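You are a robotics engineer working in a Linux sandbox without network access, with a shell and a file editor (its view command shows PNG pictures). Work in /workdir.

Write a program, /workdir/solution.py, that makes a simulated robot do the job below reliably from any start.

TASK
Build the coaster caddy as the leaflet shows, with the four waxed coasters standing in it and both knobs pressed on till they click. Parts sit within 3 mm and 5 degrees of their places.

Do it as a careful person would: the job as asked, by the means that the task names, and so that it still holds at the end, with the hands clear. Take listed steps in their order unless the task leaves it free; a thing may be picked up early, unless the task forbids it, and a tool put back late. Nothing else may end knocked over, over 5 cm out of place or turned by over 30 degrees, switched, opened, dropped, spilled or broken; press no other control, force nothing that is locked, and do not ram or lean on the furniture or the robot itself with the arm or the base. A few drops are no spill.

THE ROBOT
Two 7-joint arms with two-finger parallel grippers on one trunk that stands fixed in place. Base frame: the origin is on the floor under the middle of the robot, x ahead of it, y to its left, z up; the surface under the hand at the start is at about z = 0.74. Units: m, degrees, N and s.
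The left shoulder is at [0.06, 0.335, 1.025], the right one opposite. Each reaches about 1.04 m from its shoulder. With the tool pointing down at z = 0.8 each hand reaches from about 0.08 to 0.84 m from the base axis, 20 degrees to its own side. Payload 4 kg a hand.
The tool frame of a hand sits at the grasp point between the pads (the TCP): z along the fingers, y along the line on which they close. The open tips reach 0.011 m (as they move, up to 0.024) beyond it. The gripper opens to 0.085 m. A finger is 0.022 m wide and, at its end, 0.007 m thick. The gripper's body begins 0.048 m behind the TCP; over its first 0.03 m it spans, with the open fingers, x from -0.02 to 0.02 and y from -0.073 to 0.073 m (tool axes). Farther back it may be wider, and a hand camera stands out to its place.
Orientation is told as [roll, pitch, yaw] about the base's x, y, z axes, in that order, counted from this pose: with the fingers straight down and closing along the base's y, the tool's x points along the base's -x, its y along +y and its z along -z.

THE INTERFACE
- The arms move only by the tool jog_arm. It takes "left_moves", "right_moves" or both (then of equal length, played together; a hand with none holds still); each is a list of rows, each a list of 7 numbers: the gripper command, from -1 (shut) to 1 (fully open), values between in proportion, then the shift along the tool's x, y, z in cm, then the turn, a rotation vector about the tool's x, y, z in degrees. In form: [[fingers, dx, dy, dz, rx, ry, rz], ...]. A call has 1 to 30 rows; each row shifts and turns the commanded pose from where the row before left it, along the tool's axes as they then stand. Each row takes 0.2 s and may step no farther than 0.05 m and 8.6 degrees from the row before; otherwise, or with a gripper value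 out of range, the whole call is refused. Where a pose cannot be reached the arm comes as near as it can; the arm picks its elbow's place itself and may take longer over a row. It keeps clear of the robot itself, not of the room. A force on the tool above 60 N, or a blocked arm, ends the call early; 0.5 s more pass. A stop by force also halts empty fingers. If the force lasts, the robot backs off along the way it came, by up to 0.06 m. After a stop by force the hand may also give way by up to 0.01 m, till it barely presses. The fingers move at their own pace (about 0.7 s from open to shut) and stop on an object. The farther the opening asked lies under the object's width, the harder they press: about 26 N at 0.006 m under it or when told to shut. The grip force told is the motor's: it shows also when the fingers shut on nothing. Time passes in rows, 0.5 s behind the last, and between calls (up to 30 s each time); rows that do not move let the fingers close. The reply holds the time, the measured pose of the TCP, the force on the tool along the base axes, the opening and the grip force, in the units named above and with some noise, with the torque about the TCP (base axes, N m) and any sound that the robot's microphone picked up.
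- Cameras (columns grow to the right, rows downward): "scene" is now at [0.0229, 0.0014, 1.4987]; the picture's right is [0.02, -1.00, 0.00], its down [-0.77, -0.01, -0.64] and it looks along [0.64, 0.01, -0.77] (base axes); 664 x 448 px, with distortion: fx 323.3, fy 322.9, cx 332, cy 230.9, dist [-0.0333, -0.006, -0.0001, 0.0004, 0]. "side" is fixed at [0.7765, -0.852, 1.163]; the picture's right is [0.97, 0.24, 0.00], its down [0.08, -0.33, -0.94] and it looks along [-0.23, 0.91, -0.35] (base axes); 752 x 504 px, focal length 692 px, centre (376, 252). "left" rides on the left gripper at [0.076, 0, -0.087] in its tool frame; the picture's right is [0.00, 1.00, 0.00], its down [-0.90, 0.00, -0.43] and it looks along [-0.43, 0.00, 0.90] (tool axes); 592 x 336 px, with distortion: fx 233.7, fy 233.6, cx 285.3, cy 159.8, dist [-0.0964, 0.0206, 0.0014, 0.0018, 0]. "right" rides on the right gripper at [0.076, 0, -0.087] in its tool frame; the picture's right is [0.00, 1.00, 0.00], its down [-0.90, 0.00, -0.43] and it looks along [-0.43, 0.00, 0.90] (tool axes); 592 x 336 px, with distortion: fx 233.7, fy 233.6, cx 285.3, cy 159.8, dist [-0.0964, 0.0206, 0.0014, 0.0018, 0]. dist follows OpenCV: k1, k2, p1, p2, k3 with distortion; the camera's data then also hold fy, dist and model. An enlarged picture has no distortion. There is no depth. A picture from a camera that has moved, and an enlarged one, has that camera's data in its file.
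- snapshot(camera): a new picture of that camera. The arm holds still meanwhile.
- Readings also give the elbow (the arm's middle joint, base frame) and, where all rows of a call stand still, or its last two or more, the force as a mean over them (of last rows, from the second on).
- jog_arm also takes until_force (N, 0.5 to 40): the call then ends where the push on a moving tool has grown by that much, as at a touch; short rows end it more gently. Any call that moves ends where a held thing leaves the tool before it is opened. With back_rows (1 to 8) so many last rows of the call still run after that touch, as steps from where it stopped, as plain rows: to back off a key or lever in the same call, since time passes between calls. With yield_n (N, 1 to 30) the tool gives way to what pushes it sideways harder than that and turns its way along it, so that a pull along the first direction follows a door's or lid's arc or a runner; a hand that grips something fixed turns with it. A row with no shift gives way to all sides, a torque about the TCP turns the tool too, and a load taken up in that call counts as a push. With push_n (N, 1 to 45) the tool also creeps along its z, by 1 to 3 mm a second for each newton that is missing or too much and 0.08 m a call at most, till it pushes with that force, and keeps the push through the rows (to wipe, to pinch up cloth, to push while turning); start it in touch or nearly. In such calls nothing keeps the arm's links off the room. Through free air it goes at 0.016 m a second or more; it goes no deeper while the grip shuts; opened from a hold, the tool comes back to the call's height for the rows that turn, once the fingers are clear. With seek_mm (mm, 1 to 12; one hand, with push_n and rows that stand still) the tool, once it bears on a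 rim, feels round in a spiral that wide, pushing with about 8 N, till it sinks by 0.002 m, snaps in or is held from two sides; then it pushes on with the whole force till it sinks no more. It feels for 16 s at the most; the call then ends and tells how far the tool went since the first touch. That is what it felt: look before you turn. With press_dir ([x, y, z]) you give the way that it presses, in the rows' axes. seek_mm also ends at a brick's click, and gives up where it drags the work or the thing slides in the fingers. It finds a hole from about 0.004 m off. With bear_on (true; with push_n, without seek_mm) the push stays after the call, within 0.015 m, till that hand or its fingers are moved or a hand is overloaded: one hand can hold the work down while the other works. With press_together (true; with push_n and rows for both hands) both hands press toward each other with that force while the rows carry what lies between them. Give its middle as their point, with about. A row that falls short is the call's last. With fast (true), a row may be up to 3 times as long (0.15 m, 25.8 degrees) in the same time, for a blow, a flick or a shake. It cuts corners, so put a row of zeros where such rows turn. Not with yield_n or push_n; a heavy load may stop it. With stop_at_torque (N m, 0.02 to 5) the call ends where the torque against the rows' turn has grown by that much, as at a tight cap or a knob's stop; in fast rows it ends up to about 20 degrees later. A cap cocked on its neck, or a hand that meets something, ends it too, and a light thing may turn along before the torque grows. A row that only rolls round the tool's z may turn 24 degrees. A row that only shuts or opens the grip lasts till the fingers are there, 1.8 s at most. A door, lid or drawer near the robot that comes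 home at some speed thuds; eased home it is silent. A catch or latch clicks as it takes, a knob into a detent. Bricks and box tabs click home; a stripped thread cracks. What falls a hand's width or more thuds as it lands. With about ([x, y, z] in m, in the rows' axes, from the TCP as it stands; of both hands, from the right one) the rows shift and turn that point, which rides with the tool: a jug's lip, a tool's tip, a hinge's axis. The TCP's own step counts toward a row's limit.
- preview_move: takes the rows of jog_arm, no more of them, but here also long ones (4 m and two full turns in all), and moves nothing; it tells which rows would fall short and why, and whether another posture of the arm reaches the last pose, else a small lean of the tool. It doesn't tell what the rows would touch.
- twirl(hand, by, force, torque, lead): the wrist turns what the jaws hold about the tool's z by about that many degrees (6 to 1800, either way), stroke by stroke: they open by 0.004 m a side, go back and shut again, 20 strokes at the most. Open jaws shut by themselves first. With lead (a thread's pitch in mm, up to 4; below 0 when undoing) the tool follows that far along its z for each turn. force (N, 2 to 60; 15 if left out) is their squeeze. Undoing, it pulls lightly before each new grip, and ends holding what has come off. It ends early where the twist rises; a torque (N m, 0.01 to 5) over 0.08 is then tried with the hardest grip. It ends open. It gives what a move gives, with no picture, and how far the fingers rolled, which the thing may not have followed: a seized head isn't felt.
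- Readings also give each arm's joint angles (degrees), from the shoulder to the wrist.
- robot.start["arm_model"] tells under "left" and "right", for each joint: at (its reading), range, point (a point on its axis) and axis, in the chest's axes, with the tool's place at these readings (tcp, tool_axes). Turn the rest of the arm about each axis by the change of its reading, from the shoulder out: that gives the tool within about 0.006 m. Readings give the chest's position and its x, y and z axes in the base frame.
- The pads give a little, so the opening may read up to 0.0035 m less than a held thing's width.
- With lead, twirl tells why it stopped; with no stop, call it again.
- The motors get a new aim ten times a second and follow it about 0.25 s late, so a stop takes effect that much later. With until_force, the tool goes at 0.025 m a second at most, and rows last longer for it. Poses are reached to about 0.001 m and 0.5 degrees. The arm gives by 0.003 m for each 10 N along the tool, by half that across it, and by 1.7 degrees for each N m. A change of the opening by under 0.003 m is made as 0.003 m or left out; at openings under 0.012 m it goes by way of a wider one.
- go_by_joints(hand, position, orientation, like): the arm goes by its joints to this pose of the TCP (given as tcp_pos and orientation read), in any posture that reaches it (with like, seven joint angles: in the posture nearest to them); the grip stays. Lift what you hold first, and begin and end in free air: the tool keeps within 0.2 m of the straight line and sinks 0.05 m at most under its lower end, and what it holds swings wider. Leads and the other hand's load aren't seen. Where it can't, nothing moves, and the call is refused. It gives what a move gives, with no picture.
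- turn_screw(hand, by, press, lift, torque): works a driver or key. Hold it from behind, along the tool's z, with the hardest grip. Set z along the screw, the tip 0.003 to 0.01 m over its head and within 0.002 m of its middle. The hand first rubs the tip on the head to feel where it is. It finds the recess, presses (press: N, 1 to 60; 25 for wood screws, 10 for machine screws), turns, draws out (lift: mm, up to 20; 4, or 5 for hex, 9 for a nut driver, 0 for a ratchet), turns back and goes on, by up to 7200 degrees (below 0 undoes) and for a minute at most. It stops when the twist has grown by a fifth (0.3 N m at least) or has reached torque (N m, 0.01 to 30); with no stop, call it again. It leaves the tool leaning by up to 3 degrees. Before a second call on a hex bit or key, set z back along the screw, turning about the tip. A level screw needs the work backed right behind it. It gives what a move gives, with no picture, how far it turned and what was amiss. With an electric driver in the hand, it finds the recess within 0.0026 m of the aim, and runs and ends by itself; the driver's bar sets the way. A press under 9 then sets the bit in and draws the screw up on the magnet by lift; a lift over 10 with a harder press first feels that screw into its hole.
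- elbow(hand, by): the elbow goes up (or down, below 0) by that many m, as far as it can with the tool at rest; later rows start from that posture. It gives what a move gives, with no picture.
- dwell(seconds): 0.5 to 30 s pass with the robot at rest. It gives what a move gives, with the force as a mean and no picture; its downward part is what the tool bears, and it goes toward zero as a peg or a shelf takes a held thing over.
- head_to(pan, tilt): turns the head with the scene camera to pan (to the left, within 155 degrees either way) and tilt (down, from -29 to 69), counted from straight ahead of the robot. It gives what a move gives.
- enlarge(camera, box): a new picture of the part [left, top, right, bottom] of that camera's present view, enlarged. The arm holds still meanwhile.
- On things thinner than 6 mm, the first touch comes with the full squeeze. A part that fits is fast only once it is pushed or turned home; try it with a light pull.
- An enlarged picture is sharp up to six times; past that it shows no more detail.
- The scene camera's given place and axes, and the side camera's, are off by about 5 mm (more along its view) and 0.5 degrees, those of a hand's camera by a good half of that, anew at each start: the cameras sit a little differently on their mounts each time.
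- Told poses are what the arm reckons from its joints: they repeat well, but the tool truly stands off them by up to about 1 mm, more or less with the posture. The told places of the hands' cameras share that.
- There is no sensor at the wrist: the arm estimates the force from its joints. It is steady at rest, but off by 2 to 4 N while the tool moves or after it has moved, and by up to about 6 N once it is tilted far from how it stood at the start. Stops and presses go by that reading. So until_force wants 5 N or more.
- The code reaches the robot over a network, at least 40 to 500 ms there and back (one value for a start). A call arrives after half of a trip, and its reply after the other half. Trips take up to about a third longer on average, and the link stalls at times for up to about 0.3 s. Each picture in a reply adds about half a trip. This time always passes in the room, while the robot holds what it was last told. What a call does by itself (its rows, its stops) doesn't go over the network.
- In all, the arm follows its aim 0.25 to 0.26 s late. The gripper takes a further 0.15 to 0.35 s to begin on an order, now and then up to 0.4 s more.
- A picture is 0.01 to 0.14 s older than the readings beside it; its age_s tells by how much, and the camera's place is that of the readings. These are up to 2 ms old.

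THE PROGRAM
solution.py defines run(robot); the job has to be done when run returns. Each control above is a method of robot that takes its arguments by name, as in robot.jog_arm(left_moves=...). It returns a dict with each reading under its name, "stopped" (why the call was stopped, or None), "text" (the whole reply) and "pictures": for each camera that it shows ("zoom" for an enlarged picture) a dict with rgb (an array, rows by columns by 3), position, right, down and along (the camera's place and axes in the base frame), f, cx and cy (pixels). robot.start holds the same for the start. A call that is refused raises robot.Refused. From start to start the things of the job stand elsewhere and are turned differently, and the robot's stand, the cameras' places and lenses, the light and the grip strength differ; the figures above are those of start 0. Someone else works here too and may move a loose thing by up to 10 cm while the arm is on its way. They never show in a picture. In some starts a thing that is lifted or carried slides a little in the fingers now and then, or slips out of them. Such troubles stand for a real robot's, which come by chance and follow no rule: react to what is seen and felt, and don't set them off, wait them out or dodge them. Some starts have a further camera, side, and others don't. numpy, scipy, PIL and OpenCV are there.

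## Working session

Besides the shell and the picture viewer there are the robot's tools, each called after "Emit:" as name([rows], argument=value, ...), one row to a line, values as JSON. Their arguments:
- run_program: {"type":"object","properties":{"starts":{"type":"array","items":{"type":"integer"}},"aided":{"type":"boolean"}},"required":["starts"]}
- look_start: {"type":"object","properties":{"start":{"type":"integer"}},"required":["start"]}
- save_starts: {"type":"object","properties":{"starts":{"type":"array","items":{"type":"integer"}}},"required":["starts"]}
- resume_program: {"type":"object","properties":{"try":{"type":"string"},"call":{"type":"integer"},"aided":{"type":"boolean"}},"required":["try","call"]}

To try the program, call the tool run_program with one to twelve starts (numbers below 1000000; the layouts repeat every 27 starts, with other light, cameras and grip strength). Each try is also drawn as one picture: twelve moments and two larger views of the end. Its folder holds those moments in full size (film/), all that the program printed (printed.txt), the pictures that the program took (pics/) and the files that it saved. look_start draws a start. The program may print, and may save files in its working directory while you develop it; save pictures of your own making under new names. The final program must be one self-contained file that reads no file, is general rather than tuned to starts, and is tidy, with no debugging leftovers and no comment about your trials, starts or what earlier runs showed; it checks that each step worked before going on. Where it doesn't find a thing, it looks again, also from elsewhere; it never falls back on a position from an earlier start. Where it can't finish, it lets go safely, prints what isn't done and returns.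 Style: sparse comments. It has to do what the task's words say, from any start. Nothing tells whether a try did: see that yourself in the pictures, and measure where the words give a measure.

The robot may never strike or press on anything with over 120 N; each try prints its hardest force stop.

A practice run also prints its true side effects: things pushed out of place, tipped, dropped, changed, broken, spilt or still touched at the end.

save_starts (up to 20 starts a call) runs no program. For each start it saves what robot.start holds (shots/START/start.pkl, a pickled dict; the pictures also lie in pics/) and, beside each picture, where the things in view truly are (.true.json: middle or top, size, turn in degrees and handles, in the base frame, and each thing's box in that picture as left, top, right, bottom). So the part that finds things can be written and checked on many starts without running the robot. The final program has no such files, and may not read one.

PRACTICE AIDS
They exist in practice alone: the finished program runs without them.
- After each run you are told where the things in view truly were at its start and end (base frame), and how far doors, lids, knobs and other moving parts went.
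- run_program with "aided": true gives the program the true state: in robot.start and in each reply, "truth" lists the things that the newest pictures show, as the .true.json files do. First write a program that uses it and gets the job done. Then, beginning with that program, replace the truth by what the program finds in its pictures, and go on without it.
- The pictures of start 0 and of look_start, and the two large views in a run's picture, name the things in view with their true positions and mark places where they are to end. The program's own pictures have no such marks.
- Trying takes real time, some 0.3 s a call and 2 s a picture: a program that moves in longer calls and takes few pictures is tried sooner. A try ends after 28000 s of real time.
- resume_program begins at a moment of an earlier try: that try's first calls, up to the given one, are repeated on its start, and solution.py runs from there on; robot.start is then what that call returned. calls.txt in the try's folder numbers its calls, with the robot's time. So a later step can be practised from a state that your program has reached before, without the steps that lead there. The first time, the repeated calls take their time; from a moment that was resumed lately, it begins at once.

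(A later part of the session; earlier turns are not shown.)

```bash
cd /workdir && cat dev/p5_job.py dev/dbg.py; cat dev/lg.sh dev/resume.sh dev/x.sh
```

```text
# ---------------------------------------------------------------- the job

def between_pads(G):
    """A part's pose in the tool frame, as flat jaws leave it."""
    G = G.copy()
    G[1, 3] = 0.0
    side = np.sign(G[1, 1])
    x = unit(G[:3, 0] * [1, 0, 1])
    G[:3, :3] = np.transpose([x, (0, side, 0), np.cross(x, (0, side, 0))])
    return G


class Odds:
    """Where an opening may lie (mm), judged by the touches that have missed it."""
    GRID = np.moveaxis(np.indices((71, 71)), 0, -1) * 0.2 - 7

    def __init__(self, about, play):
        self.about, self.play = about, np.array(play)
        self.chance = sum(share / size ** 2 * np.exp(-0.5 * (norm(self.GRID) / size) ** 2) for share, size in ((0.85, 0.9), (0.15, 2.4)))

    def missed(self, at):
        self.chance *= 1 - 0.9 * np.prod(ramp(abs(self.GRID + self.about - at) - self.play, 0.3, -0.3), -1)

    def best(self):
        hit = ndimage.gaussian_filter(ndimage.uniform_filter(self.chance, (self.play * 10).astype(int) | 1, mode="constant"), 2)
        return self.about + self.GRID[np.unravel_index((hit * (1 - 1e-3 * norm(self.GRID))).argmax(), hit.shape)]


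@dataclass
class Plan:
    arm: Arm
    part: Part
    grip: Grip
    seat: np.ndarray  # the part on the base
    tilt: float
    cost: float

    def take(self):
        return self.part.T @ self.grip.rock @ self.grip.T


class Job:
    def __init__(self, robot):
        self.robot = robot
        self.arms = [Arm(robot, side) for side in ("left", "right")]
        self.bench = Bench()
        self.held = None  # (arm, part, the part's pose in the tool frame)
        self.offsets = {}  # where the last part went in, for each arm and grip

    # -------- moving

    def route(self, arm, A, B):
        """A path for the open hand that rises from A, no higher than it must, and ends straight over B."""
        obstacles = self.bench.things() + self.bench.keep_off + LOW_THINGS
        for level in min(A[2, 3], B[2, 3]) + np.arange(0, 0.31, 0.025):
            start, end = (raised(T, max(0.0, level - T[2, 3])) for T in (A, B))
            across = arm.sweep(start, end)
            if all(clearance(hand_shape(OPEN).moved(T), obstacles) >= 0.03 for T in [across[-1], start] + across[:-1]):
                return line(A, start, 0.02), across
        raise Trouble("there is no free way for the hand")

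    def make_way(self, arm):
        for other in self.arms:
            if other is not arm:
                self.park(other)

    def travel(self, arm, B):
        rise, across = self.route(arm, arm.aim, B)
        self.move(arm, rise)
        arm.command = 1.0
        self.move(arm, across)

    def move(self, arm, path, **options):
        stopped = arm.follow(path, **options)
        self.check_hold()
        if stopped:
            raise Trouble(f"the {arm.side} hand was stopped: {stopped}")

    def park(self, arm):
        if gap(arm.T, arm.rest)[0] < 0.03:
            return
        if self.bench.row is None:
            up = raised(arm.aim, max(0.0, 1.08 - arm.T[2, 3]))
            self.move(arm, line(arm.aim, up, 0.03) + arm.sweep(up, arm.rest))
        else:
            self.travel(arm, arm.rest)

    def check_hold(self):
        if self.held and self.held[0].width < self.held[1].kind.width - 0.005:
            name, self.held = self.held[1].kind.name, None
            raise Trouble(f"the {name} slipped out")

    # -------- looking

    def overview(self, pan=-8, tilt=56):
        for arm in self.arms:
            self.park(arm)
        self.robot.head_to(pan=pan, tilt=tilt)
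        whole = Picture(self.robot.snapshot(camera="scene")["pictures"]["scene"])
        corners = whole.project(np.array([(0.18, 0.38, TABLE), (0.18, -0.6, TABLE), (0.8, 0.45, 1.03), (0.95, -0.5, 1.0)]))
        box = np.clip([corners.min(0), corners.max(0)], 0, whole.size).astype(int).ravel().tolist()
        return Picture(self.robot.enlarge(camera="scene", box=box)["pictures"]["zoom"])

    def survey(self):
        for arm in self.arms:
            arm.calibrate(Picture(self.robot.start["pictures"][arm.side], arm.T @ CAMERA))
        for pan, tilt in ((-8, 56), (5, 50), (-20, 62)):
            picture = self.overview(pan, tilt)
            if self.bench.lay_out(picture):
                self.bench.find_loose(picture, True)
                return
        raise Trouble("the kit wasn't found")

    # -------- planning

    def seat_choices(self, kind):
        seats = self.bench.free_seats(kind)
        done = [part.T for part in self.bench.fitted if part.kind is kind]
        if kind is COASTER:  # along the row, all facing one way
            seats = [min(seats, key=lambda S: min(gap(S, T)[0] for T in done))] if done else [seats[0], seats[-1]]
        far = max(seats, key=lambda S: gap(self.bench.base @ S, self.bench.fixed["stand"])[0])
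        for S, turn, tilt in product(seats, kind.turns, kind.tilts):
            seat = S @ pose(yaw=turn)
            wrong_way = kind is COASTER and bool(done) and gap(seat, done[0])[1] > 90
            yield seat, tilt, 5.0 * wrong_way + 1.0 * (kind is END and S is not far) + abs(tilt) / 20

    def goal(self, plan):
        return self.bench.base @ plan.seat @ pose(roll=plan.tilt)

    def room(self, T, opening, obstacles):
        """How much room the hand has at T and straight over it."""
        return min(clearance(hand_shape(opening).moved(raised(T, z)), obstacles, 0.012) for z in (0, 0.015, 0.035, 0.06, 0.1, 0.15))

    def plans(self, part):
        """The ways to fit this part."""
        bench, kind = self.bench, part.kind
        around = bench.things(part) + bench.keep_off
        strain = lambda arm, T: max(arm.strain(T), arm.strain(raised(T, 0.08)))
        found = []
        for arm, grip in product(self.arms, kind.grips):
            take = part.T @ grip.rock @ grip.T
            cost = grip.cost + strain(arm, take) ** 2
            cost += gap(arm.T, take)[0] / 2 + abs(arm.winding(take) - 180 + arm.joints[6]) / 900
            for seat, tilt, seat_cost in self.seat_choices(kind) if strain(arm, take) <= 1.1 else []:
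                plan = Plan(arm, part, grip, seat, tilt, cost + seat_cost)
                put = self.goal(plan) @ grip.T
                plan.cost += strain(arm, put) ** 2 + abs(arm.winding(put) - arm.winding(take)) / 600
                if strain(arm, put) <= 1.1:
                    found.append(plan)
        rooms, best = {}, []
        for plan in sorted(found, key=lambda plan: plan.cost):
            if len(best) >= 6 and plan.cost > sorted(p.cost for p in best)[5]:
                break
            if plan.grip not in rooms:
                rooms[plan.grip] = self.room(plan.take(), kind.width + 0.016, around)
            if rooms[plan.grip] > 0.001:
                room = self.room(self.goal(plan) @ plan.grip.T, kind.width + 0.004, around)
                plan.cost += 3 * (1 - rooms[plan.grip] / 0.012) ** 2 + 3 * (1 - room / 0.012) ** 2
                best += [plan] if room > -0.004 else []
        return best

    def carry_way(self, arm, part, G, A, B, from_here=True):
        body = hand_shape(part.kind.width) + part.kind.shape.moved(G)
        return arm.lowest_way(A, B, body, self.bench.relief(part), from_here)

    def choose(self, kind):
        parts = [part for part in self.bench.loose if part.kind is kind]
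        if kind.wood == "pale":  # from the open end of their holder
            parts = [min(parts, key=lambda part: gap(part.T, self.bench.base)[0])]
        routed = []
        for plan in sorted((plan for part in parts for plan in self.plans(part)), key=lambda plan: plan.cost)[:12]:
            if len(routed) >= 3 and plan.cost + 0.3 > min(other.cost for other, _ in routed):
                break
            hover = raised(self.goal(plan) @ plan.grip.T, kind.hover)
            on, _, toll = self.carry_way(plan.arm, plan.part, inverse(plan.grip.T), plan.take(), hover, False)
            plan.cost += 2 * max(map(plan.arm.strain, on)) ** 2 + toll / 3
            routed.append((plan, on))
        for plan, on in sorted(routed, key=lambda pair: pair[0].cost):
            arm, take = plan.arm, plan.take()
            self.make_way(arm)
            rise, across = self.route(arm, arm.aim, raised(take, 0.06))
            if arm.can_follow(rise + across + [take] + on + [self.goal(plan) @ plan.grip.T]):
                return plan
        raise Trouble(f"the {kind.name} can't be reached")

    # -------- the steps

    def approach(self, kind):
        """Brings a hand over a part of this kind that it has just seen."""
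        for _ in range(4):
            if not any(part.kind is kind for part in self.bench.loose):
                self.look_for(kind)
            plan = self.choose(kind)
            before = plan.part.T
            self.travel(plan.arm, raised(plan.take(), 0.06))
            if not self.bench.update(plan.arm.look(), plan.part):
                self.look_for_base()
            elif plan.part in self.bench.loose and gap(before, plan.part.T)[0] < 0.03:
                around = self.bench.things(plan.part) + self.bench.keep_off
                if self.room(plan.take(), kind.width + 0.016, around) > 0.0:
                    return plan
        raise Trouble(f"no {kind.name} was found to take")

    def look_for(self, kind):
        self.bench.find_loose(self.overview(), True)
        if not any(part.kind is kind for part in self.bench.loose):
            raise Trouble(f"no {kind.name} was found")

    def look_for_base(self):
        if not self.bench.find_base(self.overview()):
            raise Trouble("the base wasn't found")
        self.bench.rough.add("base")

    def take(self, plan):
        arm, part = plan.arm, plan.part
        T = plan.take()
        arm.command = 2 * (part.kind.width + 0.016) / OPEN - 1
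        over = raised(T, arm.T[2, 3] - T[2, 3])
        self.move(arm, line(arm.aim, over, 0.01) + [over] * 3)
        self.move(arm, line(over, T, 0.005), until_force=10)
        arm.grip(0.0)
        if not -0.004 < arm.width - part.kind.width < 0.002:
            raise Trouble(f"the fingers didn't close on the {part.kind.name}")
        self.bench.loose.remove(part)
        G = inverse(arm.T) @ part.T @ plan.grip.rock
        if part.kind is KNOB:
            G[1, 3] = 0.0
        self.held = (arm, part, G if part.kind is KNOB else between_pads(G))

    def sight(self):
        """Measures the held part and the caddy in one picture."""
        arm, part, G = self.held
        picture = arm.look()
        self.check_hold()
        P = follow_slide(picture, part.kind.shape, arm.T @ G, arm.T, self.bench.things())
        self.held = (arm, part, inverse(arm.T) @ P)
        if not self.bench.check_base(picture, part.kind.shape.moved(P)):
            raise Trouble("the caddy isn't where it was")

    def seating(self, plan, height, offset=(0, 0)):
        """The tool pose that holds the part at this height over its seat."""
        _, part, G = self.held
        slope = part.kind.slope * np.clip(height / 0.007, 0, 1) * np.sign(plan.grip.T[0, 3] + 1e-6)
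        goal = self.bench.base @ plan.seat @ pose((*np.multiply(offset, MM), height), 0, slope, plan.tilt)
        T = goal @ inverse(G if part.kind is KNOB else between_pads(G))
        return shifted(T, goal[:3, 3] - (T @ G)[:3, 3])

    def standing(self, plan):
        """The held part's offset from its seat (mm) and its height over it."""
        arm, _, G = self.held
        at = apply(inverse(self.bench.base @ plan.seat), (arm.T @ G)[:3, 3])
        return at[:2] / MM, at[2]

    def carry(self, plan):
        """Brings the held part over its seat, with a look before the narrow stretch."""
        arm, part = plan.arm, plan.part
        for leg in range(6):
            hover = self.seating(plan, part.kind.hover)
            distance, angle = gap(arm.T, hover)
            if leg and distance < 0.008 and angle < 8:
                return
            way, roomy, _ = self.carry_way(arm, part, self.held[2], arm.aim, hover)
            self.move(arm, way[:roomy])
            if leg or len(way) - roomy < 4:
                self.move(arm, paced([arm.aim] + way[roomy:] + [hover], 0.005), until_force=9)
            self.sight()
        raise Trouble(f"the {part.kind.name} didn't get over its place")

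    def feel_in(self, plan):
        """Lowers the held part; where it catches, tries likely places round about. True once it is home."""
        arm, kind = plan.arm, plan.part.kind
        gates = np.array(list(kind.gates)) * MM
        wanted = self.offsets.get((arm, plan.grip), np.zeros(2)) * (kind is COASTER)
        aimed, height, caught, odds = wanted, kind.hover, np.inf, None
        for _ in range(45):
            last = max([-0.002, *gates[gates + 0.004 < height] + 0.0025])
            steps = [height]
            while steps[-1] > last:
                near = any(-0.004 < steps[-1] - gate < 0.005 for gate in (*gates, 0.0))
                steps.append(max(last, steps[-1] - (0.0012 if near else 0.004)))
            down = [self.seating(plan, z, aimed) for z in steps]
            lift = raised(arm.aim, max(0.0, down[0][2, 3] - arm.aim[2, 3]))
            stopped = arm.follow([lift] + line(lift, down[0], 0.002, 1) + down, until_force=7)
            self.check_hold()
            at, height = self.standing(plan)
            if height < kind.proud:
                self.offsets[arm, plan.grip] = at
                return True
            if stopped or height > last + 0.002:
                if height < caught - 0.0025:
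                    caught, odds = height, Odds(wanted, kind.gates[min(kind.gates, key=lambda gate: abs(gate - height / MM))])
                if height < caught + 0.002:
                    odds.missed(at)
                wanted = odds.best()
                height += 0.0025
            aimed = wanted + np.clip(0.6 * (aimed - at), -1, 1)
        return False

    def insert(self, plan):
        for _ in range(3):
            self.carry(plan)
            if self.feel_in(plan):
                if plan.part.kind is KNOB:
                    self.press(plan.arm)
                return
            self.move(plan.arm, line(plan.arm.aim, self.seating(plan, plan.part.kind.hover), 0.004))
        raise Trouble(f"the {plan.part.kind.name} didn't go home")

    def press(self, arm):
        for force in (12, 22, 30):
            if "snap" not in arm.reply["text"]:
                arm.follow(line(arm.aim, raised(arm.aim, -0.0004 * force), 0.001), until_force=force)
        return "snap" in arm.reply["text"]

    def let_go(self, plan):
        arm, part, _ = self.held
        self.held = None
        arm.grip(part.kind.width + (0.005 if part.kind is COASTER else 0.012))
        part.T = plan.seat
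        self.bench.fitted.append(part)
        self.move(arm, line(arm.aim, raised(arm.aim, 0.07), 0.008))

    def confirm(self, plan):
        plan.arm.grip(0.05)
        picture = plan.arm.look()
        self.bench.check_base(picture)
        screens = self.bench.things("base") + self.bench.caddy(plan.part).moved(self.bench.base)
        guess = Guess(plan.part.kind.shape, self.bench.base @ plan.seat, spread(0.7, 0.7, 4, 0.5, 1, 0.5))
        fit(picture, [guess], screens, 0.004)
        return guess

    def fit_one(self, kind):
        plan = self.approach(kind)
        self.take(plan)
        self.insert(plan)
        self.let_go(plan)
        self.confirm(plan)

    def build(self):
        self.survey()
        for kind in STEPS:
            while self.bench.free_seats(kind):
                self.fit_one(kind)
        for arm in self.arms:
            self.park(arm)


def run(robot):
    job = Job(robot)
    try:
        job.build()
    except Trouble as trouble:
        print("Not done:", trouble)


# ---- development hooks (not part of the final program)
import pickle, time, traceback
_L = open("log.txt", "w")
_T0 = time.time()
np.set_printoptions(precision=2, suppress=True, linewidth=220)
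def LOG(*a):
    print("%4.0f" % (time.time() - _T0), *a, file=_L, flush=True)
def _show(v): return np.r_[v[:3] * 1000, np.degrees(v[3:])]
def _p(T): return "(%.1f %.1f %.1f | %s)" % (*(T[:3, 3] * 1000), np.round(Rotation.from_matrix(T[:3, :3]).as_euler("xyz", degrees=True), 1))
_N = [0, 0]
_JOB = [None]
class _Spy:
    def __init__(s, robot):
        s._r = robot; s.start = robot.start; s.Refused = robot.Refused; s.truth = robot.start.get("truth")
    def __getattr__(s, name):
        f = getattr(s._r, name)
        def call(**k):
            _N[0] += 1
            try:
                r = f(**k)
            except s.Refused as e:
                LOG("  #%d" % _N[0], name, "REFUSED", e); raise
            if name == "jog_arm":
                side = "left" if "left_moves" in k else "right"
                extra = {a: b for a, b in k.items() if not a.endswith("moves")}
                known = ("clock", "left_", "right_", "chest", "head", "left joints", "right joints")
                rest = [l for l in r["text"].split("\n") if l.strip() and not l.startswith(known) and not l.startswith("truth")]
                LOG("  #%d t%.0f" % (_N[0], r["clock"]), side[0], len(k[side + "_moves"]), extra or "", r[side + "_tcp_pos"], r[side + "_orientation"], "F", r[side + "_force"], "w", r[side + "_gripper_width"], "J", np.round(r[side + "_joint angles"]).astype(int), "STOP" if r["stopped"] else "", " ".join(rest).replace("the force on the tool changed by as much as was asked; the commanded pose now lies on the row's line, as far along as the tool got", "F")[:400])
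            elif name == "preview_move":
                LOG("  #%d" % _N[0], "preview", r["text"][:160].replace("\n", " "))
            elif name in ("snapshot", "enlarge"):
                s.truth = r.get("truth")
                LOG("  #%d" % _N[0], name, k.get("camera"))
            return r
        return call
def _wrap(cls, name, after):
    f = getattr(cls, name)
    def g(self, *a, **k):
        r = f(self, *a, **k); after(self, r, *a); return r
    setattr(cls, name, g)
def _state(tag, picture):
    job = _JOB[0]; b = job.bench
    st = dict(tag=tag, call=_N[0], data=picture.data, T=picture.T, hand=[(a.side, a.T, a.width) for a in job.arms], base=b.base, fixed=dict(b.fixed), rough=set(b.rough),
              loose=[(p.kind.name, p.T, p.rough) for p in b.loose], fitted=[(p.kind.name, p.T) for p in b.fitted],
              held=job.held and (job.held[0].side, job.held[1].kind.name, job.held[2]), truth=job.robot.truth)
    pickle.dump(st, open("p%03d.pkl" % _N[0], "wb"))
_wrap(Arm, "look", lambda s, r: _state(s.side, r))
_wrap(Job, "overview", lambda s, r, *a: _state("scene", r))
_wrap(Arm, "calibrate", lambda s, r, *a: LOG("calibrate", s.side, round(r, 2), _show(untwist(inverse(CAMERA) @ s.camera))))
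_wrap(Job, "choose", lambda s, r, *a: LOG("PLAN", r.part.kind.name, r.arm.side, "cost %.2f" % r.cost, "part", _p(r.part.T), "grip", _p(r.grip.T @ DOWN), "rock %.0f" % gap(r.grip.rock, np.eye(4))[1], "seat", _p(r.seat), r.tilt))
_fit = fit
def fit(picture, guesses, *a, **k):
    r = _fit(picture, guesses, *a, **k)
    import sys
    caller = sys._getframe(1).f_code.co_name
    if caller == "refit": caller = sys._getframe(2).f_code.co_name
    if caller not in ("detect", "<genexpr>", "follow_slide"):
        LOG("    fit", caller, "sup %.2f n %d" % (r.support, r.seen), "chg", _show(r.change), "err", _show(r.error), _p(r.T))
    return r
def _truth(s, r, *a):
    for t in s.robot.truth or []:
        if "caddy" in t["name"] and "leaflet" not in t["name"] or "waxed" in t["name"]:
            b = s.bench.base
            if norm(np.array(t["centre"][:2]) - b[:2, 3]) < 0.09:
                LOG("      true", t["name"], np.round(apply(inverse(b), t["centre"]) * 1000, 1), "yaw", round(wrap(t["yaw"] - heading(b)), 1), "tilt", t["tilt"])
_wrap(Job, "confirm", _truth)
def _held_truth(s, r, *a):
    arm, part, G = s.held
    mid = {"end piece": 0.071, "rail": 0.011, "coaster": 0.0475, "handle bar": 0.006, "knob": 0.011}[part.kind.name]
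    c = apply(arm.T @ G, (0, 0, mid))
    ts = [t for t in s.robot.truth or [] if part.kind.name in t["name"]]
    if ts:
        t = min(ts, key=lambda t: norm(t["centre"] - c))
        LOG("      HELD true-believed", np.round((t["centre"] - c) @ (arm.T @ G)[:3, :3] * 1000, 1), "tilt", t["tilt"])
_wrap(Job, "sight", _held_truth)
_fs = follow_slide
def follow_slide(picture, shape, P, *a):
    r = _fs(picture, shape, P, *a); d = _show(untwist(inverse(P) @ r))
    LOG("    SLIDE" if abs(d[[0, 2, 4]]).max() > 0.6 else "    held", d); return r
_wrap(Job, "standing", lambda s, r, *a: LOG("      at", r[0], "h %.1f" % (r[1] * 1000)))
_KINDS = {k.name: k for k in STEPS}
def _dump(job):
    b = job.bench
    pickle.dump(dict(base=b.base, fixed=b.fixed, rough=b.rough, row=b.row, keep_off=[(q.planes, q.wire) for q in b.keep_off.solids],
                     loose=[(p.kind.name, p.T, p.rough) for p in b.loose], fitted=[(p.kind.name, p.T) for p in b.fitted],
                     arms=[(a.camera, a.aim, a.command) for a in job.arms]), open("s%03d.pkl" % _N[0], "wb"))
    LOG("STATE at call", _N[0])
def _restore(job, st):
    b = job.bench
    b.base, b.fixed, b.rough, b.keep_off = st["base"], st["fixed"], st["rough"], Shape([Solid(*q) for q in st["keep_off"]])
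    b.row = st["row"]
    b.loose = [Part(_KINDS[n], T, r) for n, T, r in st["loose"]]; b.fitted = [Part(_KINDS[n], T) for n, T in st["fitted"]]
    for a, v in zip(job.arms, st["arms"]): a.camera, a.aim, a.command = v
_fit_one = Job.fit_one
def _fit_one2(self, kind):
    _dump(self); return _fit_one(self, kind)
Job.fit_one = _fit_one2
_init = Job.__init__
def _init2(self, robot):
    _JOB[0] = self; _init(self, robot)
Job.__init__ = _init2
_tinit = Trouble.__init__
Trouble.__init__ = lambda s, *a: (LOG("TROUBLE", *a), _tinit(s, *a))[1]
_run = run
def run(robot):
    spy = _Spy(robot)
    _run(spy)
    if _JOB[0].bench.free_seats(KNOB) and spy.truth:
        for cam in ("left", "right", "scene"):
            r = spy.snapshot(camera=cam)
            LOG("FINAL", cam, [(t["name"], t["centre"], t.get("yaw"), t.get("tilt")) for t in r["truth"] if "caddy" in t["name"] or "waxed" in t["name"]])
    LOG("end")
#!/bin/sh
# compact view of a log: lg.sh RUN [from] [to]
sed -e 's/ J \[[^]]*\]//' -e 's/ err \[[^]]*\]//' -e 's/  */ /g' -e 's/, /,/g' /workdir/runs/$1/log.txt | sed -n "${2:-1},${3:-\$}p" | cut -c1-${W:-260}
#!/bin/sh
# resume.sh RUN CALL [extra file]: dev build that takes up the state saved at that call
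cd /workdir; cat dev/p[0-9]_*.py dev/dbg.py > solution.py
python3 - $1 $2 >> solution.py <<'P'
import sys,base64
d=base64.b64encode(open('/workdir/runs/%s/s%03d.pkl'%(sys.argv[1],int(sys.argv[2])),'rb').read()).decode()
print('import base64\n_ST = pickle.loads(base64.b64decode("%s"))\n_N[0] = %d\nJob.survey = lambda self: _restore(self, _ST)'%(d,int(sys.argv[2])))
P
[ -n "$3" ] && cat $3 >> solution.py
python3 -m py_compile solution.py
#!/bin/sh
# x.sh FILE: the library plus an experiment
cd /workdir; cat dev/p[0-9]_*.py dev/dbg.py $1 > solution.py; python3 -m py_compile solution.py
```

```bash
cd /workdir && for r in 60 61 67; do echo == $r; grep -n "PLAN coaster\|true waxed\|fit confirm\|PLAN handle" runs/022_start$r/log.txt | sed -e 's/ err \[[^]]*\]//' -e 's/  */ /g' | cut -c1-200 | awk '/PLAN coaster/{f=1} f' | head -24; done
```

```text
== 60
163: 196 PLAN coaster left cost 2.54 part (533.1 156.6 745.0 | [ 0. 0. -0.8]) grip (-43.2 0.0 102.6 | [ 0. -20. 0.]) rock 0 seat (-39.0 0.0 -14.0 | [ 0. 0. 90.]) 2
199: 232 fit confirm sup 0.84 n 79 chg [-0.19 0.11 6.24 0.25 -1.33 -0.03] (468.9 34.8 752.3 | [ 0.3 -1.3 87. ])
201: 232 true waxed coaster [-38.9 -3. 40. ] yaw 90.0 tilt 90
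208: 234 PLAN coaster left cost 4.16 part (533.8 202.6 745.0 | [ 0. 0. -0.8]) grip (43.2 -0.0 102.6 | [ 0. -20. 180.]) rock 0 seat (-13.0 0.0 -14.0 | [ 0. 0. 90.]) 2
236: 261 fit confirm sup 0.97 n 77 chg [ 0.26 0.1 0.25 -0.05 -0.03 -0.07] (495.4 32.8 746.3 | [-0.1 -0. 86.5])
238: 261 true waxed coaster [-13.5 -0.5 33. ] yaw 89.4 tilt 90
239: 261 true waxed coaster [-39.4 -2.1 40. ] yaw 90.4 tilt 90
246: 265 PLAN coaster left cost 4.20 part (534.4 248.6 745.0 | [ 0. 0. -0.8]) grip (43.2 -0.0 102.6 | [ 0. -20. 180.]) rock 0 seat (13.0 0.0 -14.0 | [ 0. 0. 90.]) 2
277: 297 fit confirm sup 0.95 n 76 chg [ 0.28 0.03 -0.33 -0.09 0.37 -0.16] (520.2 29.6 745.7 | [-0.1 0.4 86.3])
279: 297 true waxed coaster [12.6 1.7 33. ] yaw 89.5 tilt 90
280: 297 true waxed coaster [-13.3 0.1 33. ] yaw 89.5 tilt 90
281: 297 true waxed coaster [-39.3 -1.5 40. ] yaw 90.5 tilt 90
288: 299 PLAN coaster left cost 4.21 part (535.1 294.6 745.0 | [ 0. 0. -0.8]) grip (43.2 -0.0 102.6 | [ 0. -20. 180.]) rock 0 seat (39.0 0.0 -14.0 | [ 0. 0. 90.]) 2
319: 342 fit confirm sup 0.97 n 77 chg [ 0.2 0.25 0.04 -0.12 0.12 0.12] (546.3 28.1 746.0 | [-0.1 0.1 86.5])
321: 342 true waxed coaster [38.4 0.1 33. ] yaw 89.6 tilt 90
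322: 342 true waxed coaster [12.3 1.5 33. ] yaw 90.6 tilt 90
323: 342 true waxed coaster [-13.7 -0.2 33. ] yaw 89.6 tilt 90
324: 342 true waxed coaster [-39.6 -1.8 40. ] yaw 90.6 tilt 90
333: 347 PLAN handle bar right cost 0.73 part (398.3 -256.9 740.0 | [ 0. 0. 114.9]) grip (0.0 0.0 26.5 | [ 0. 0. 180.]) rock 0 seat (0.0 0.0 132.0 | [ 0. 0. 180.]) 0
357: 373 fit confirm sup 0.95 n 92 chg [-0.09 -0.15 -2.18 -0.02 -0.36 -0.11] (506.9 30.2 889.8 | [ -0. -0.4 176.2])
359: 373 true waxed coaster [39.2 0.4 33. ] yaw 89.7 tilt 90
360: 373 true waxed coaster [13.1 1.8 33. ] yaw 90.7 tilt 90
361: 373 true waxed coaster [-12.9 0.1 33. ] yaw 89.7 tilt 90
362: 373 true waxed coaster [-38.8 -1.6 40. ] yaw 90.7 tilt 90
== 61
168: 204 PLAN coaster right cost 2.18 part (483.1 59.0 745.0 | [0. 0. 0.4]) grip (-43.2 0.0 102.6 | [ 0. -20. 0.]) rock 0 seat (39.0 0.0 -14.0 | [ 0. 0. -90.]) 2
199: 238 fit confirm sup 0.92 n 77 chg [-0.11 0.21 -0.72 -0.06 -0.04 0.43] (466.3 -53.4 745.3 | [-0.1 -0. -8.1])
201: 238 true waxed coaster [39.7 -0.5 33. ] yaw -89.5 tilt 90
208: 241 PLAN coaster right cost 4.02 part (482.7 105.0 745.0 | [0. 0. 0.4]) grip (-43.2 0.0 102.6 | [ 0. -20. 0.]) rock 0 seat (13.0 0.0 -14.0 | [ 0. 0. -90.]) 2
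244: 277 fit confirm sup 0.90 n 100 chg [-0.28 0.27 6.84 -0.33 -2.05 0.05] (468.9 -79.6 752.8 | [-0.3 -2. -8.6])
246: 277 true waxed coaster [14.6 2.3 40. ] yaw -90.3 tilt 90
247: 277 true waxed coaster [39.2 0. 33. ] yaw -90.3 tilt 90
254: 279 PLAN coaster right cost 4.09 part (482.4 151.0 745.0 | [0. 0. 0.4]) grip (-43.2 0.0 102.6 | [ 0. -20. 0.]) rock 0 seat (-13.0 0.0 -14.0 | [ 0. 0. -90.]) 2
283: 321 fit confirm sup 0.96 n 76 chg [ 0.03 0.17 -1. -0.26 -0.18 0.16] (465.4 -105.5 745.0 | [-0.3 -0.2 -8.5])
285: 321 true waxed coaster [-11.4 0.6 33. ] yaw -89.3 tilt 90
286: 321 true waxed coaster [14.6 2.6 40. ] yaw -90.3 tilt 90
287: 321 true waxed coaster [39.2 0.3 33. ] yaw -90.3 tilt 90
294: 324 PLAN coaster right cost 4.13 part (482.0 197.0 745.0 | [0. 0. 0.4]) grip (-43.2 0.0 102.6 | [ 0. -20. 0.]) rock 0 seat (-39.0 0.0 -14.0 | [ 0. 0. -90.]) 2
323: 356 fit confirm sup 0.95 n 76 chg [-0.2 0.2 -1.51 -0.16 -0.37 -0.13] (463.9 -131.8 744.5 | [-0.2 -0.4 -8.4])
325: 356 true waxed coaster [-38.2 1.2 33. ] yaw -89.8 tilt 90
326: 356 true waxed coaster [-11.7 -0. 33. ] yaw -89.8 tilt 90
327: 356 true waxed coaster [14.3 1.7 40. ] yaw -89.8 tilt 90
328: 356 true waxed coaster [39.8 0.4 33. ] yaw -89.8 tilt 90
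335: 357 PLAN handle bar right cost 0.72 part (311.4 -161.2 740.0 | [ 0. 0. 77.8]) grip (4.4 -0.0 27.6 | [ 0. -12. 180.]) rock 0 seat (0.0 0.0 132.0 | [0. 0. 0.]) 0
362: 384 fit confirm sup 0.96 n 107 chg [ 0.08 0.07 -2.35 -0.08 1.22 0.21] (468.1 -92.9 889.6 | [-0.1 1.2 82.2])
364: 384 true waxed coaster [-38.4 -0.2 33. ] yaw -90.0 tilt 90
365: 384 true waxed coaster [-11.9 -1.5 33. ] yaw -90.0 tilt 90
366: 384 true waxed coaster [14.1 0.1 40. ] yaw -90.0 tilt 90
367: 384 true waxed coaster [39.6 -1.4 33. ] yaw -90.0 tilt 90
== 67
198: 240 PLAN coaster right cost 2.18 part (434.5 58.0 745.0 | [ 0. 0. -0.2]) grip (-43.2 0.0 102.6 | [ 0. -20. 0.]) rock 0 seat (39.0 0.0 -14.0 | [ 0. 0. -90.]) 2
227: 269 fit confirm sup 0.97 n 78 chg [ 0.09 0.11 -0.31 0.04 0.62 0.22] (457.1 -94.9 745.7 | [ 0. 0.6 -9.9])
229: 269 true waxed coaster [39. 0. 33.] yaw -88.9 tilt 90
236: 271 PLAN coaster right cost 4.08 part (434.6 104.0 745.0 | [ 0. 0. -0.2]) grip (-43.2 0.0 102.6 | [ 0. -20. 0.]) rock 0 seat (13.0 0.0 -14.0 | [ 0. 0. -90.]) 2
263: 300 fit confirm sup 0.95 n 77 chg [-0.12 0.33 -0.57 -0.09 -0.07 0.01] (452.7 -120.0 745.4 | [ -0.1 -0.1 -10.2])
265: 300 true waxed coaster [13.2 0.9 33. ] yaw -89.8 tilt 90
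266: 300 true waxed coaster [38.7 0.3 33. ] yaw -89.8 tilt 90
273: 301 PLAN coaster right cost 4.19 part (434.8 150.0 745.0 | [ 0. 0. -0.2]) grip (-43.2 0.0 102.6 | [ 0. -20. 0.]) rock 0 seat (-13.0 0.0 -14.0 | [ 0. 0. -90.]) 2
310: 341 fit confirm sup 0.86 n 79 chg [-0.1 0.16 5.85 0.02 -1.09 -0.45] (452.0 -146.7 751.9 | [ 0. -1.1 -10.4])
312: 341 true waxed coaster [-12.7 3.1 40. ] yaw -90.1 tilt 90
313: 341 true waxed coaster [14.1 0.7 33. ] yaw -90.1 tilt 90
314: 341 true waxed coaster [39.6 0.1 33. ] yaw -89.1 tilt 90
321: 343 PLAN coaster right cost 4.28 part (435.0 196.0 745.0 | [ 0. 0. -0.2]) grip (-43.2 0.0 102.6 | [ 0. -20. 0.]) rock 0 seat (-39.0 0.0 -14.0 | [ 0. 0. -90.]) 2
356: 390 fit confirm sup 0.99 n 76 chg [-0.26 0.24 -0.39 -0.24 -0.36 0.06] (448.0 -172.2 745.6 | [-0.2 -0.4 -9.6])
358: 390 true waxed coaster [-37.8 1.4 33. ] yaw -89.3 tilt 90
359: 390 true waxed coaster [-12.8 3.6 40. ] yaw -90.3 tilt 90
360: 390 true waxed coaster [14. 1.1 33. ] yaw -90.3 tilt 90
361: 390 true waxed coaster [39.5 0.3 33. ] yaw -89.3 tilt 90
368: 393 PLAN handle bar right cost 0.44 part (290.4 -96.1 740.0 | [ 0. 0. 89.4]) grip (0.0 0.0 26.5 | [ 0. 0. 180.]) rock 0 seat (0.0 0.0 132.0 | [0. 0. 0.]) 0
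395: 419 fit confirm sup 0.93 n 99 chg [ 0.06 -0.77 -0.7 0.02 -0.04 0.08] (454.3 -133.7 891.3 | [ 0. -0. 80.2])
397: 419 true waxed coaster [-37.9 0. 33. ] yaw -89.1 tilt 90
398: 419 true waxed coaster [-12.9 2.3 40. ] yaw -90.1 tilt 90
399: 419 true waxed coaster [13.9 -0.1 33. ] yaw -90.1 tilt 90
400: 419 true waxed coaster [39.4 -0.7 33. ] yaw -89.1 tilt 90
```

```bash
cd /workdir && W=230 dev/lg.sh 022_start60 163 202; echo; W=230 dev/lg.sh 022_start61 222 247; echo; W=230 dev/lg.sh 022_start67 286 313
```

```text
 196 PLAN coaster left cost 2.54 part (533.1 156.6 745.0 | [ 0. 0. -0.8]) grip (-43.2 0.0 102.6 | [ 0. -20. 0.]) rock 0 seat (-39.0 0.0 -14.0 | [ 0. 0. 90.]) 2
 196 #96 t209 l 1 [0.1302,0.7501,1.0796] [0.0,-0.1,130.0] F [1.9,-0.2,-0.6] w 0.0851 
 199 #97 t214 l 21 [0.4903,0.1582,0.9081] [0.0,-20.0,-0.5] F [1.1,0.8,-1.4] w 0.0851 
 200 #99 snapshot left
 200 fit check_base sup 0.88 n 712 chg [ 0.84 0.78 -1.17 0.14 0.13 -0.19] (508.6 29.2 758.8 | [ 0.1 0.1 -0.2])
 200 fit check_part sup 0.48 n 93 chg [1.33 0.82 0.01 0.04 0.02 0.72] (534.4 157.4 745.0 | [0. 0. 0.7])
 201 #100 t218 l 4 [0.4909,0.1572,0.908] [0.0,-20.0,-0.1] F [1.1,-0.7,0.1] w 0.0308 
 202 #101 t221 l 13 {'until_force': 10} [0.4907,0.157,0.8467] [0.0,-19.9,-0.1] F [1.4,-1.1,0.8] w 0.0304 
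 204 #102 t222 l 2 [0.4908,0.1578,0.8466] [0.4,-20.0,-0.2] F [2.1,1.5,1.0] w 0.0152 
 208 #103 t228 l 22 [0.4916,0.0063,0.9165] [1.9,-20.2,86.6] F [0.9,-2.1,0.2] w 0.0152 
 209 #104 t230 l 6 {'until_force': 9} [0.4708,-0.0131,0.9171] [1.9,-20.2,86.5] F [1.7,-1.6,0.0] w 0.0152 
 210 #106 snapshot left
 212 held [-0. 0.37 -0. 0.21 0. -0.13]
 212 fit check_base sup 0.86 n 724 chg [-0.52 0.5 -1.33 -0.21 0.14 0.18] (508.1 29.7 758.7 | [-0.2 0.1 0.2])
 212 HELD true-believed [ 1. 0.4 -0. ] tilt 93
 214 #107 t234 l 7 {'until_force': 7} [0.4705,-0.0119,0.9006] [1.9,-20.2,86.6] F [0.6,-1.4,-1.4] w 0.0152 
 214 at [0.79 0.12] h 53.2
 217 #108 t237 l 16 {'until_force': 7} [0.4702,-0.0131,0.8628] [1.9,-20.2,86.6] F [1.2,-1.3,-0.4] w 0.0152 
 217 at [-0.42 0.36] h 15.4
 218 #109 t240 l 13 {'until_force': 7} [0.4706,-0.0132,0.8599] [2.0,-20.1,86.5] F [0.4,-1.0,-0.1] w 0.0152 STOP stopped in row 10 (left hand): F
 218 at [-0.68 0.08] h 12.5
 220 #110 t242 l 15 {'until_force': 7} [0.471,-0.0128,0.8599] [2.3,-19.9,86.8] F [0.1,0.7,-0.4] w 0.0152 STOP stopped in row 10 (left hand): F
 220 at [-0.63 0.51] h 12.3
 222 #111 t245 l 15 {'until_force': 7} [0.4709,-0.0115,0.8605] [2.2,-20.3,86.9] F [0.3,-1.4,-1.5] w 0.0152 STOP stopped in row 9 (left hand): F
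 222 at [1.36 0.54] h 13.2
 224 #112 t248 l 14 {'until_force': 7} [0.4721,-0.0115,0.8599] [2.1,-20.0,86.9] F [0.6,-1.3,-1.3] w 0.0152 STOP stopped in row 10 (left hand): F
 224 at [ 0.89 -0.85] h 12.4
 226 #113 t250 l 15 {'until_force': 7} [0.4718,-0.0115,0.8556] [2.1,-20.2,86.9] F [2.3,0.2,-0.3] w 0.0152 STOP stopped in row 11 (left hand): F
 226 at [ 1.23 -0.55] h 8.2
 228 #114 t252 l 9 {'until_force': 7} [0.4715,-0.0134,0.8532] [2.0,-20.1,86.9] F [-0.5,-0.3,0.8] w 0.0152 STOP stopped in row 8 (left hand): F
 228 at [-0.86 -0.52] h 5.8
 228 #115 t254 l 2 [0.4716,-0.0121,0.8535] [2.0,-20.1,86.9] F [-0.9,1.0,0.9] w 0.02 
 230 #116 t256 l 9 [0.4712,-0.0115,0.924] [2.0,-20.0,86.9] F [1.5,-0.3,-1.7] w 0.02 
 230 #117 t257 l 2 [0.4713,-0.0115,0.924] [2.0,-20.0,86.9] F [1.6,-0.5,-1.6] w 0.0499 
 232 #119 snapshot left
 232 fit check_base sup 0.85 n 816 chg [-0.15 3.16 -1.36 -0.24 0.16 -0.53] (508.0 32.9 758.6 | [-0.2 0.2 -0.5])
 232 fit confirm sup 0.84 n 79 chg [-0.19 0.11 6.24 0.25 -1.33 -0.03] (468.9 34.8 752.3 | [ 0.3 -1.3 87. ])
 232 true caddy base [ 0.1 -0.9 -10. ] yaw -180.0 tilt 0
 232 true waxed coaster [-38.9 -3. 40. ] yaw 90.0 tilt 90
 232 true caddy end piece [-66.1 -0.4 71. ] yaw -180.0 tilt 0

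 258 fit check_base sup 0.90 n 740 chg [-0.68 0.85 -1.05 -0.04 0.01 0.05] (461.1 -91.7 758.9 | [-0. 0. 0.1])
 258 HELD true-believed [ 1.2 0.5 -0. ] tilt 92
 259 #132 t294 r 7 {'until_force': 7} [0.4206,-0.0759,0.9031] [2.1,-20.3,-9.2] F [-0.8,0.5,-0.5] w 0.0148 
 259 at [0.7 0.01] h 54.7
 262 #133 t298 r 17 {'until_force': 7} [0.4209,-0.0747,0.865] [2.1,-20.3,-9.2] F [-0.9,0.0,-0.9] w 0.0148 
 262 at [0.82 1.24] h 16.6
 263 #134 t301 r 14 {'until_force': 7} [0.4201,-0.0739,0.8612] [2.1,-20.2,-9.2] F [-2.6,0.5,-0.7] w 0.0148 STOP stopped in row 11 (right hand): F
 263 at [-0.27 1.92] h 12.7
 265 #135 t303 r 13 {'until_force': 7} [0.4207,-0.075,0.8619] [2.0,-20.5,-9.3] F [-1.8,-0.2,0.4] w 0.0148 STOP stopped in row 9 (right hand): F
 265 at [1.02 0.64] h 13.7
 267 #136 t306 r 16 {'until_force': 7} [0.4208,-0.0759,0.8589] [2.1,-20.2,-9.2] F [-3.1,-0.1,-1.2] w 0.0148 STOP stopped in row 11 (right hand): F
 267 at [0.72 0.04] h 10.4
 269 #137 t308 r 11 {'until_force': 7} [0.4207,-0.0744,0.8616] [2.1,-20.2,-9.2] F [-2.5,0.3,0.0] w 0.0148 STOP stopped in row 8 (right hand): F
 269 at [0.39 1.51] h 13.1
 272 #138 t312 r 14 {'until_force': 7} [0.4198,-0.0742,0.8489] [2.2,-20.8,-9.1] F [-3.3,-0.5,4.2] w 0.0148 
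 272 at [0.54 1.83] h 0.9
 273 #139 t314 r 2 [0.4197,-0.0742,0.8488] [2.2,-20.8,-9.1] F [-1.0,-0.8,0.3] w 0.0202 
 275 #140 t316 r 9 [0.4204,-0.0746,0.9168] [2.2,-20.3,-9.1] F [1.7,0.8,0.4] w 0.0202 
 275 #141 t318 r 2 [0.4205,-0.0745,0.9167] [2.2,-20.3,-9.1] F [1.5,0.8,0.4] w 0.05 
 277 #143 snapshot right
 277 fit check_base sup 0.43 n 804 chg [ 1.97 -0.31 -1.85 -0.1 0.04 -0.37] (463.1 -92.0 758.2 | [-0.1 0. -0.4])
 277 fit check_base sup 0.80 n 791 chg [ 0.01 -1.05 -1.28 -0.11 0.04 -0.2 ] (467.1 -92.7 758.7 | [-0.1 0. -0.2])
 277 fit confirm sup 0.90 n 100 chg [-0.28 0.27 6.84 -0.33 -2.05 0.05] (468.9 -79.6 752.8 | [-0.3 -2. -8.6])
 277 true caddy base [ 0.6 1.2 -10. ] yaw -0.3 tilt 0
 277 true waxed coaster [14.6 2.3 40. ] yaw -90.3 tilt 90
 277 true waxed coaster [39.2 0. 33. ] yaw -90.3 tilt 90

 318 held [-0. -0.16 0. -0.05 -0. -0.02]
 318 fit check_base sup 0.84 n 765 chg [ 0.63 -0.36 -0.85 -0.05 0.06 0.01] (450.8 -133.3 759.2 | [-0.1 0.1 0. ])
 318 HELD true-believed [ 0. -0. 0.3] tilt 92
 320 #167 t382 r 7 {'until_force': 7} [0.4071,-0.1402,0.9049] [2.1,-20.1,-11.1] F [-1.4,-2.1,0.2] w 0.0149 
 320 at [0.92 1.72] h 55.2
 322 #168 t386 r 19 {'until_force': 7} [0.4068,-0.1405,0.8664] [2.1,-20.1,-11.1] F [-1.9,0.5,1.0] w 0.0149 
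 322 at [0.68 1.38] h 16.7
 324 #169 t389 r 14 {'until_force': 7} [0.4064,-0.14,0.863] [2.0,-20.1,-11.1] F [-1.4,-1.5,0.4] w 0.0149 STOP stopped in row 11 (right hand): F
 324 at [0.2 1.6] h 13.3
 326 #170 t392 r 14 {'until_force': 7} [0.4069,-0.1404,0.8632] [2.0,-20.3,-11.1] F [-1.8,-1.6,2.3] w 0.0149 STOP stopped in row 9 (right hand): F
 326 at [1.12 1.29] h 13.7
 328 #171 t394 r 16 {'until_force': 7} [0.4064,-0.1405,0.8625] [2.0,-20.0,-11.1] F [-1.3,-2.5,1.3] w 0.0149 STOP stopped in row 10 (right hand): F
 328 at [0.1 1.11] h 12.8
 330 #172 t397 r 13 {'until_force': 7} [0.4072,-0.1417,0.8607] [2.0,-20.1,-11.0] F [-1.4,-1.4,0.9] w 0.0149 STOP stopped in row 10 (right hand): F
 330 at [1.28 0.14] h 11.0
 332 #173 t400 r 12 {'until_force': 7} [0.4055,-0.1406,0.8563] [2.3,-20.1,-11.1] F [-3.1,-1.8,-0.5] w 0.0152 STOP stopped in row 9 (right hand): F
 332 at [-0.58 1.44] h 6.7
 334 #174 t402 r 8 {'until_force': 7} [0.4059,-0.1405,0.8543] [2.3,-20.4,-11.1] F [-0.6,-1.7,-0.5] w 0.0152 STOP stopped in row 7 (right hand): F
 334 at [0.34 1.6 ] h 4.9
 335 #175 t403 r 2 [0.406,-0.1415,0.8543] [2.2,-19.9,-11.1] F [0.3,-0.9,0.6] w 0.0201 
 338 #176 t406 r 9 [0.4062,-0.1417,0.9249] [2.3,-19.9,-11.1] F [-1.0,-0.6,-0.9] w 0.0201 
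 339 #177 t407 r 2 [0.4061,-0.1418,0.9247] [2.2,-19.9,-11.1] F [-1.1,-0.5,-0.8] w 0.0499 
 341 #179 snapshot right
 341 fit check_base sup 0.78 n 816 chg [ 3.49 -0.77 -0.83 -0.14 0.18 0.28] (454.3 -134.0 759.2 | [-0.1 0.2 0.3])
 341 fit confirm sup 0.86 n 79 chg [-0.1 0.16 5.85 0.02 -1.09 -0.45] (452.0 -146.7 751.9 | [ 0. -1.1 -10.4])
 341 true caddy base [ 0.8 1.4 -10. ] yaw 179.9 tilt 0
 341 true waxed coaster [-12.7 3.1 40. ] yaw -90.1 tilt 90
 341 true waxed coaster [14.1 0.7 33. ] yaw -90.1 tilt 90
```

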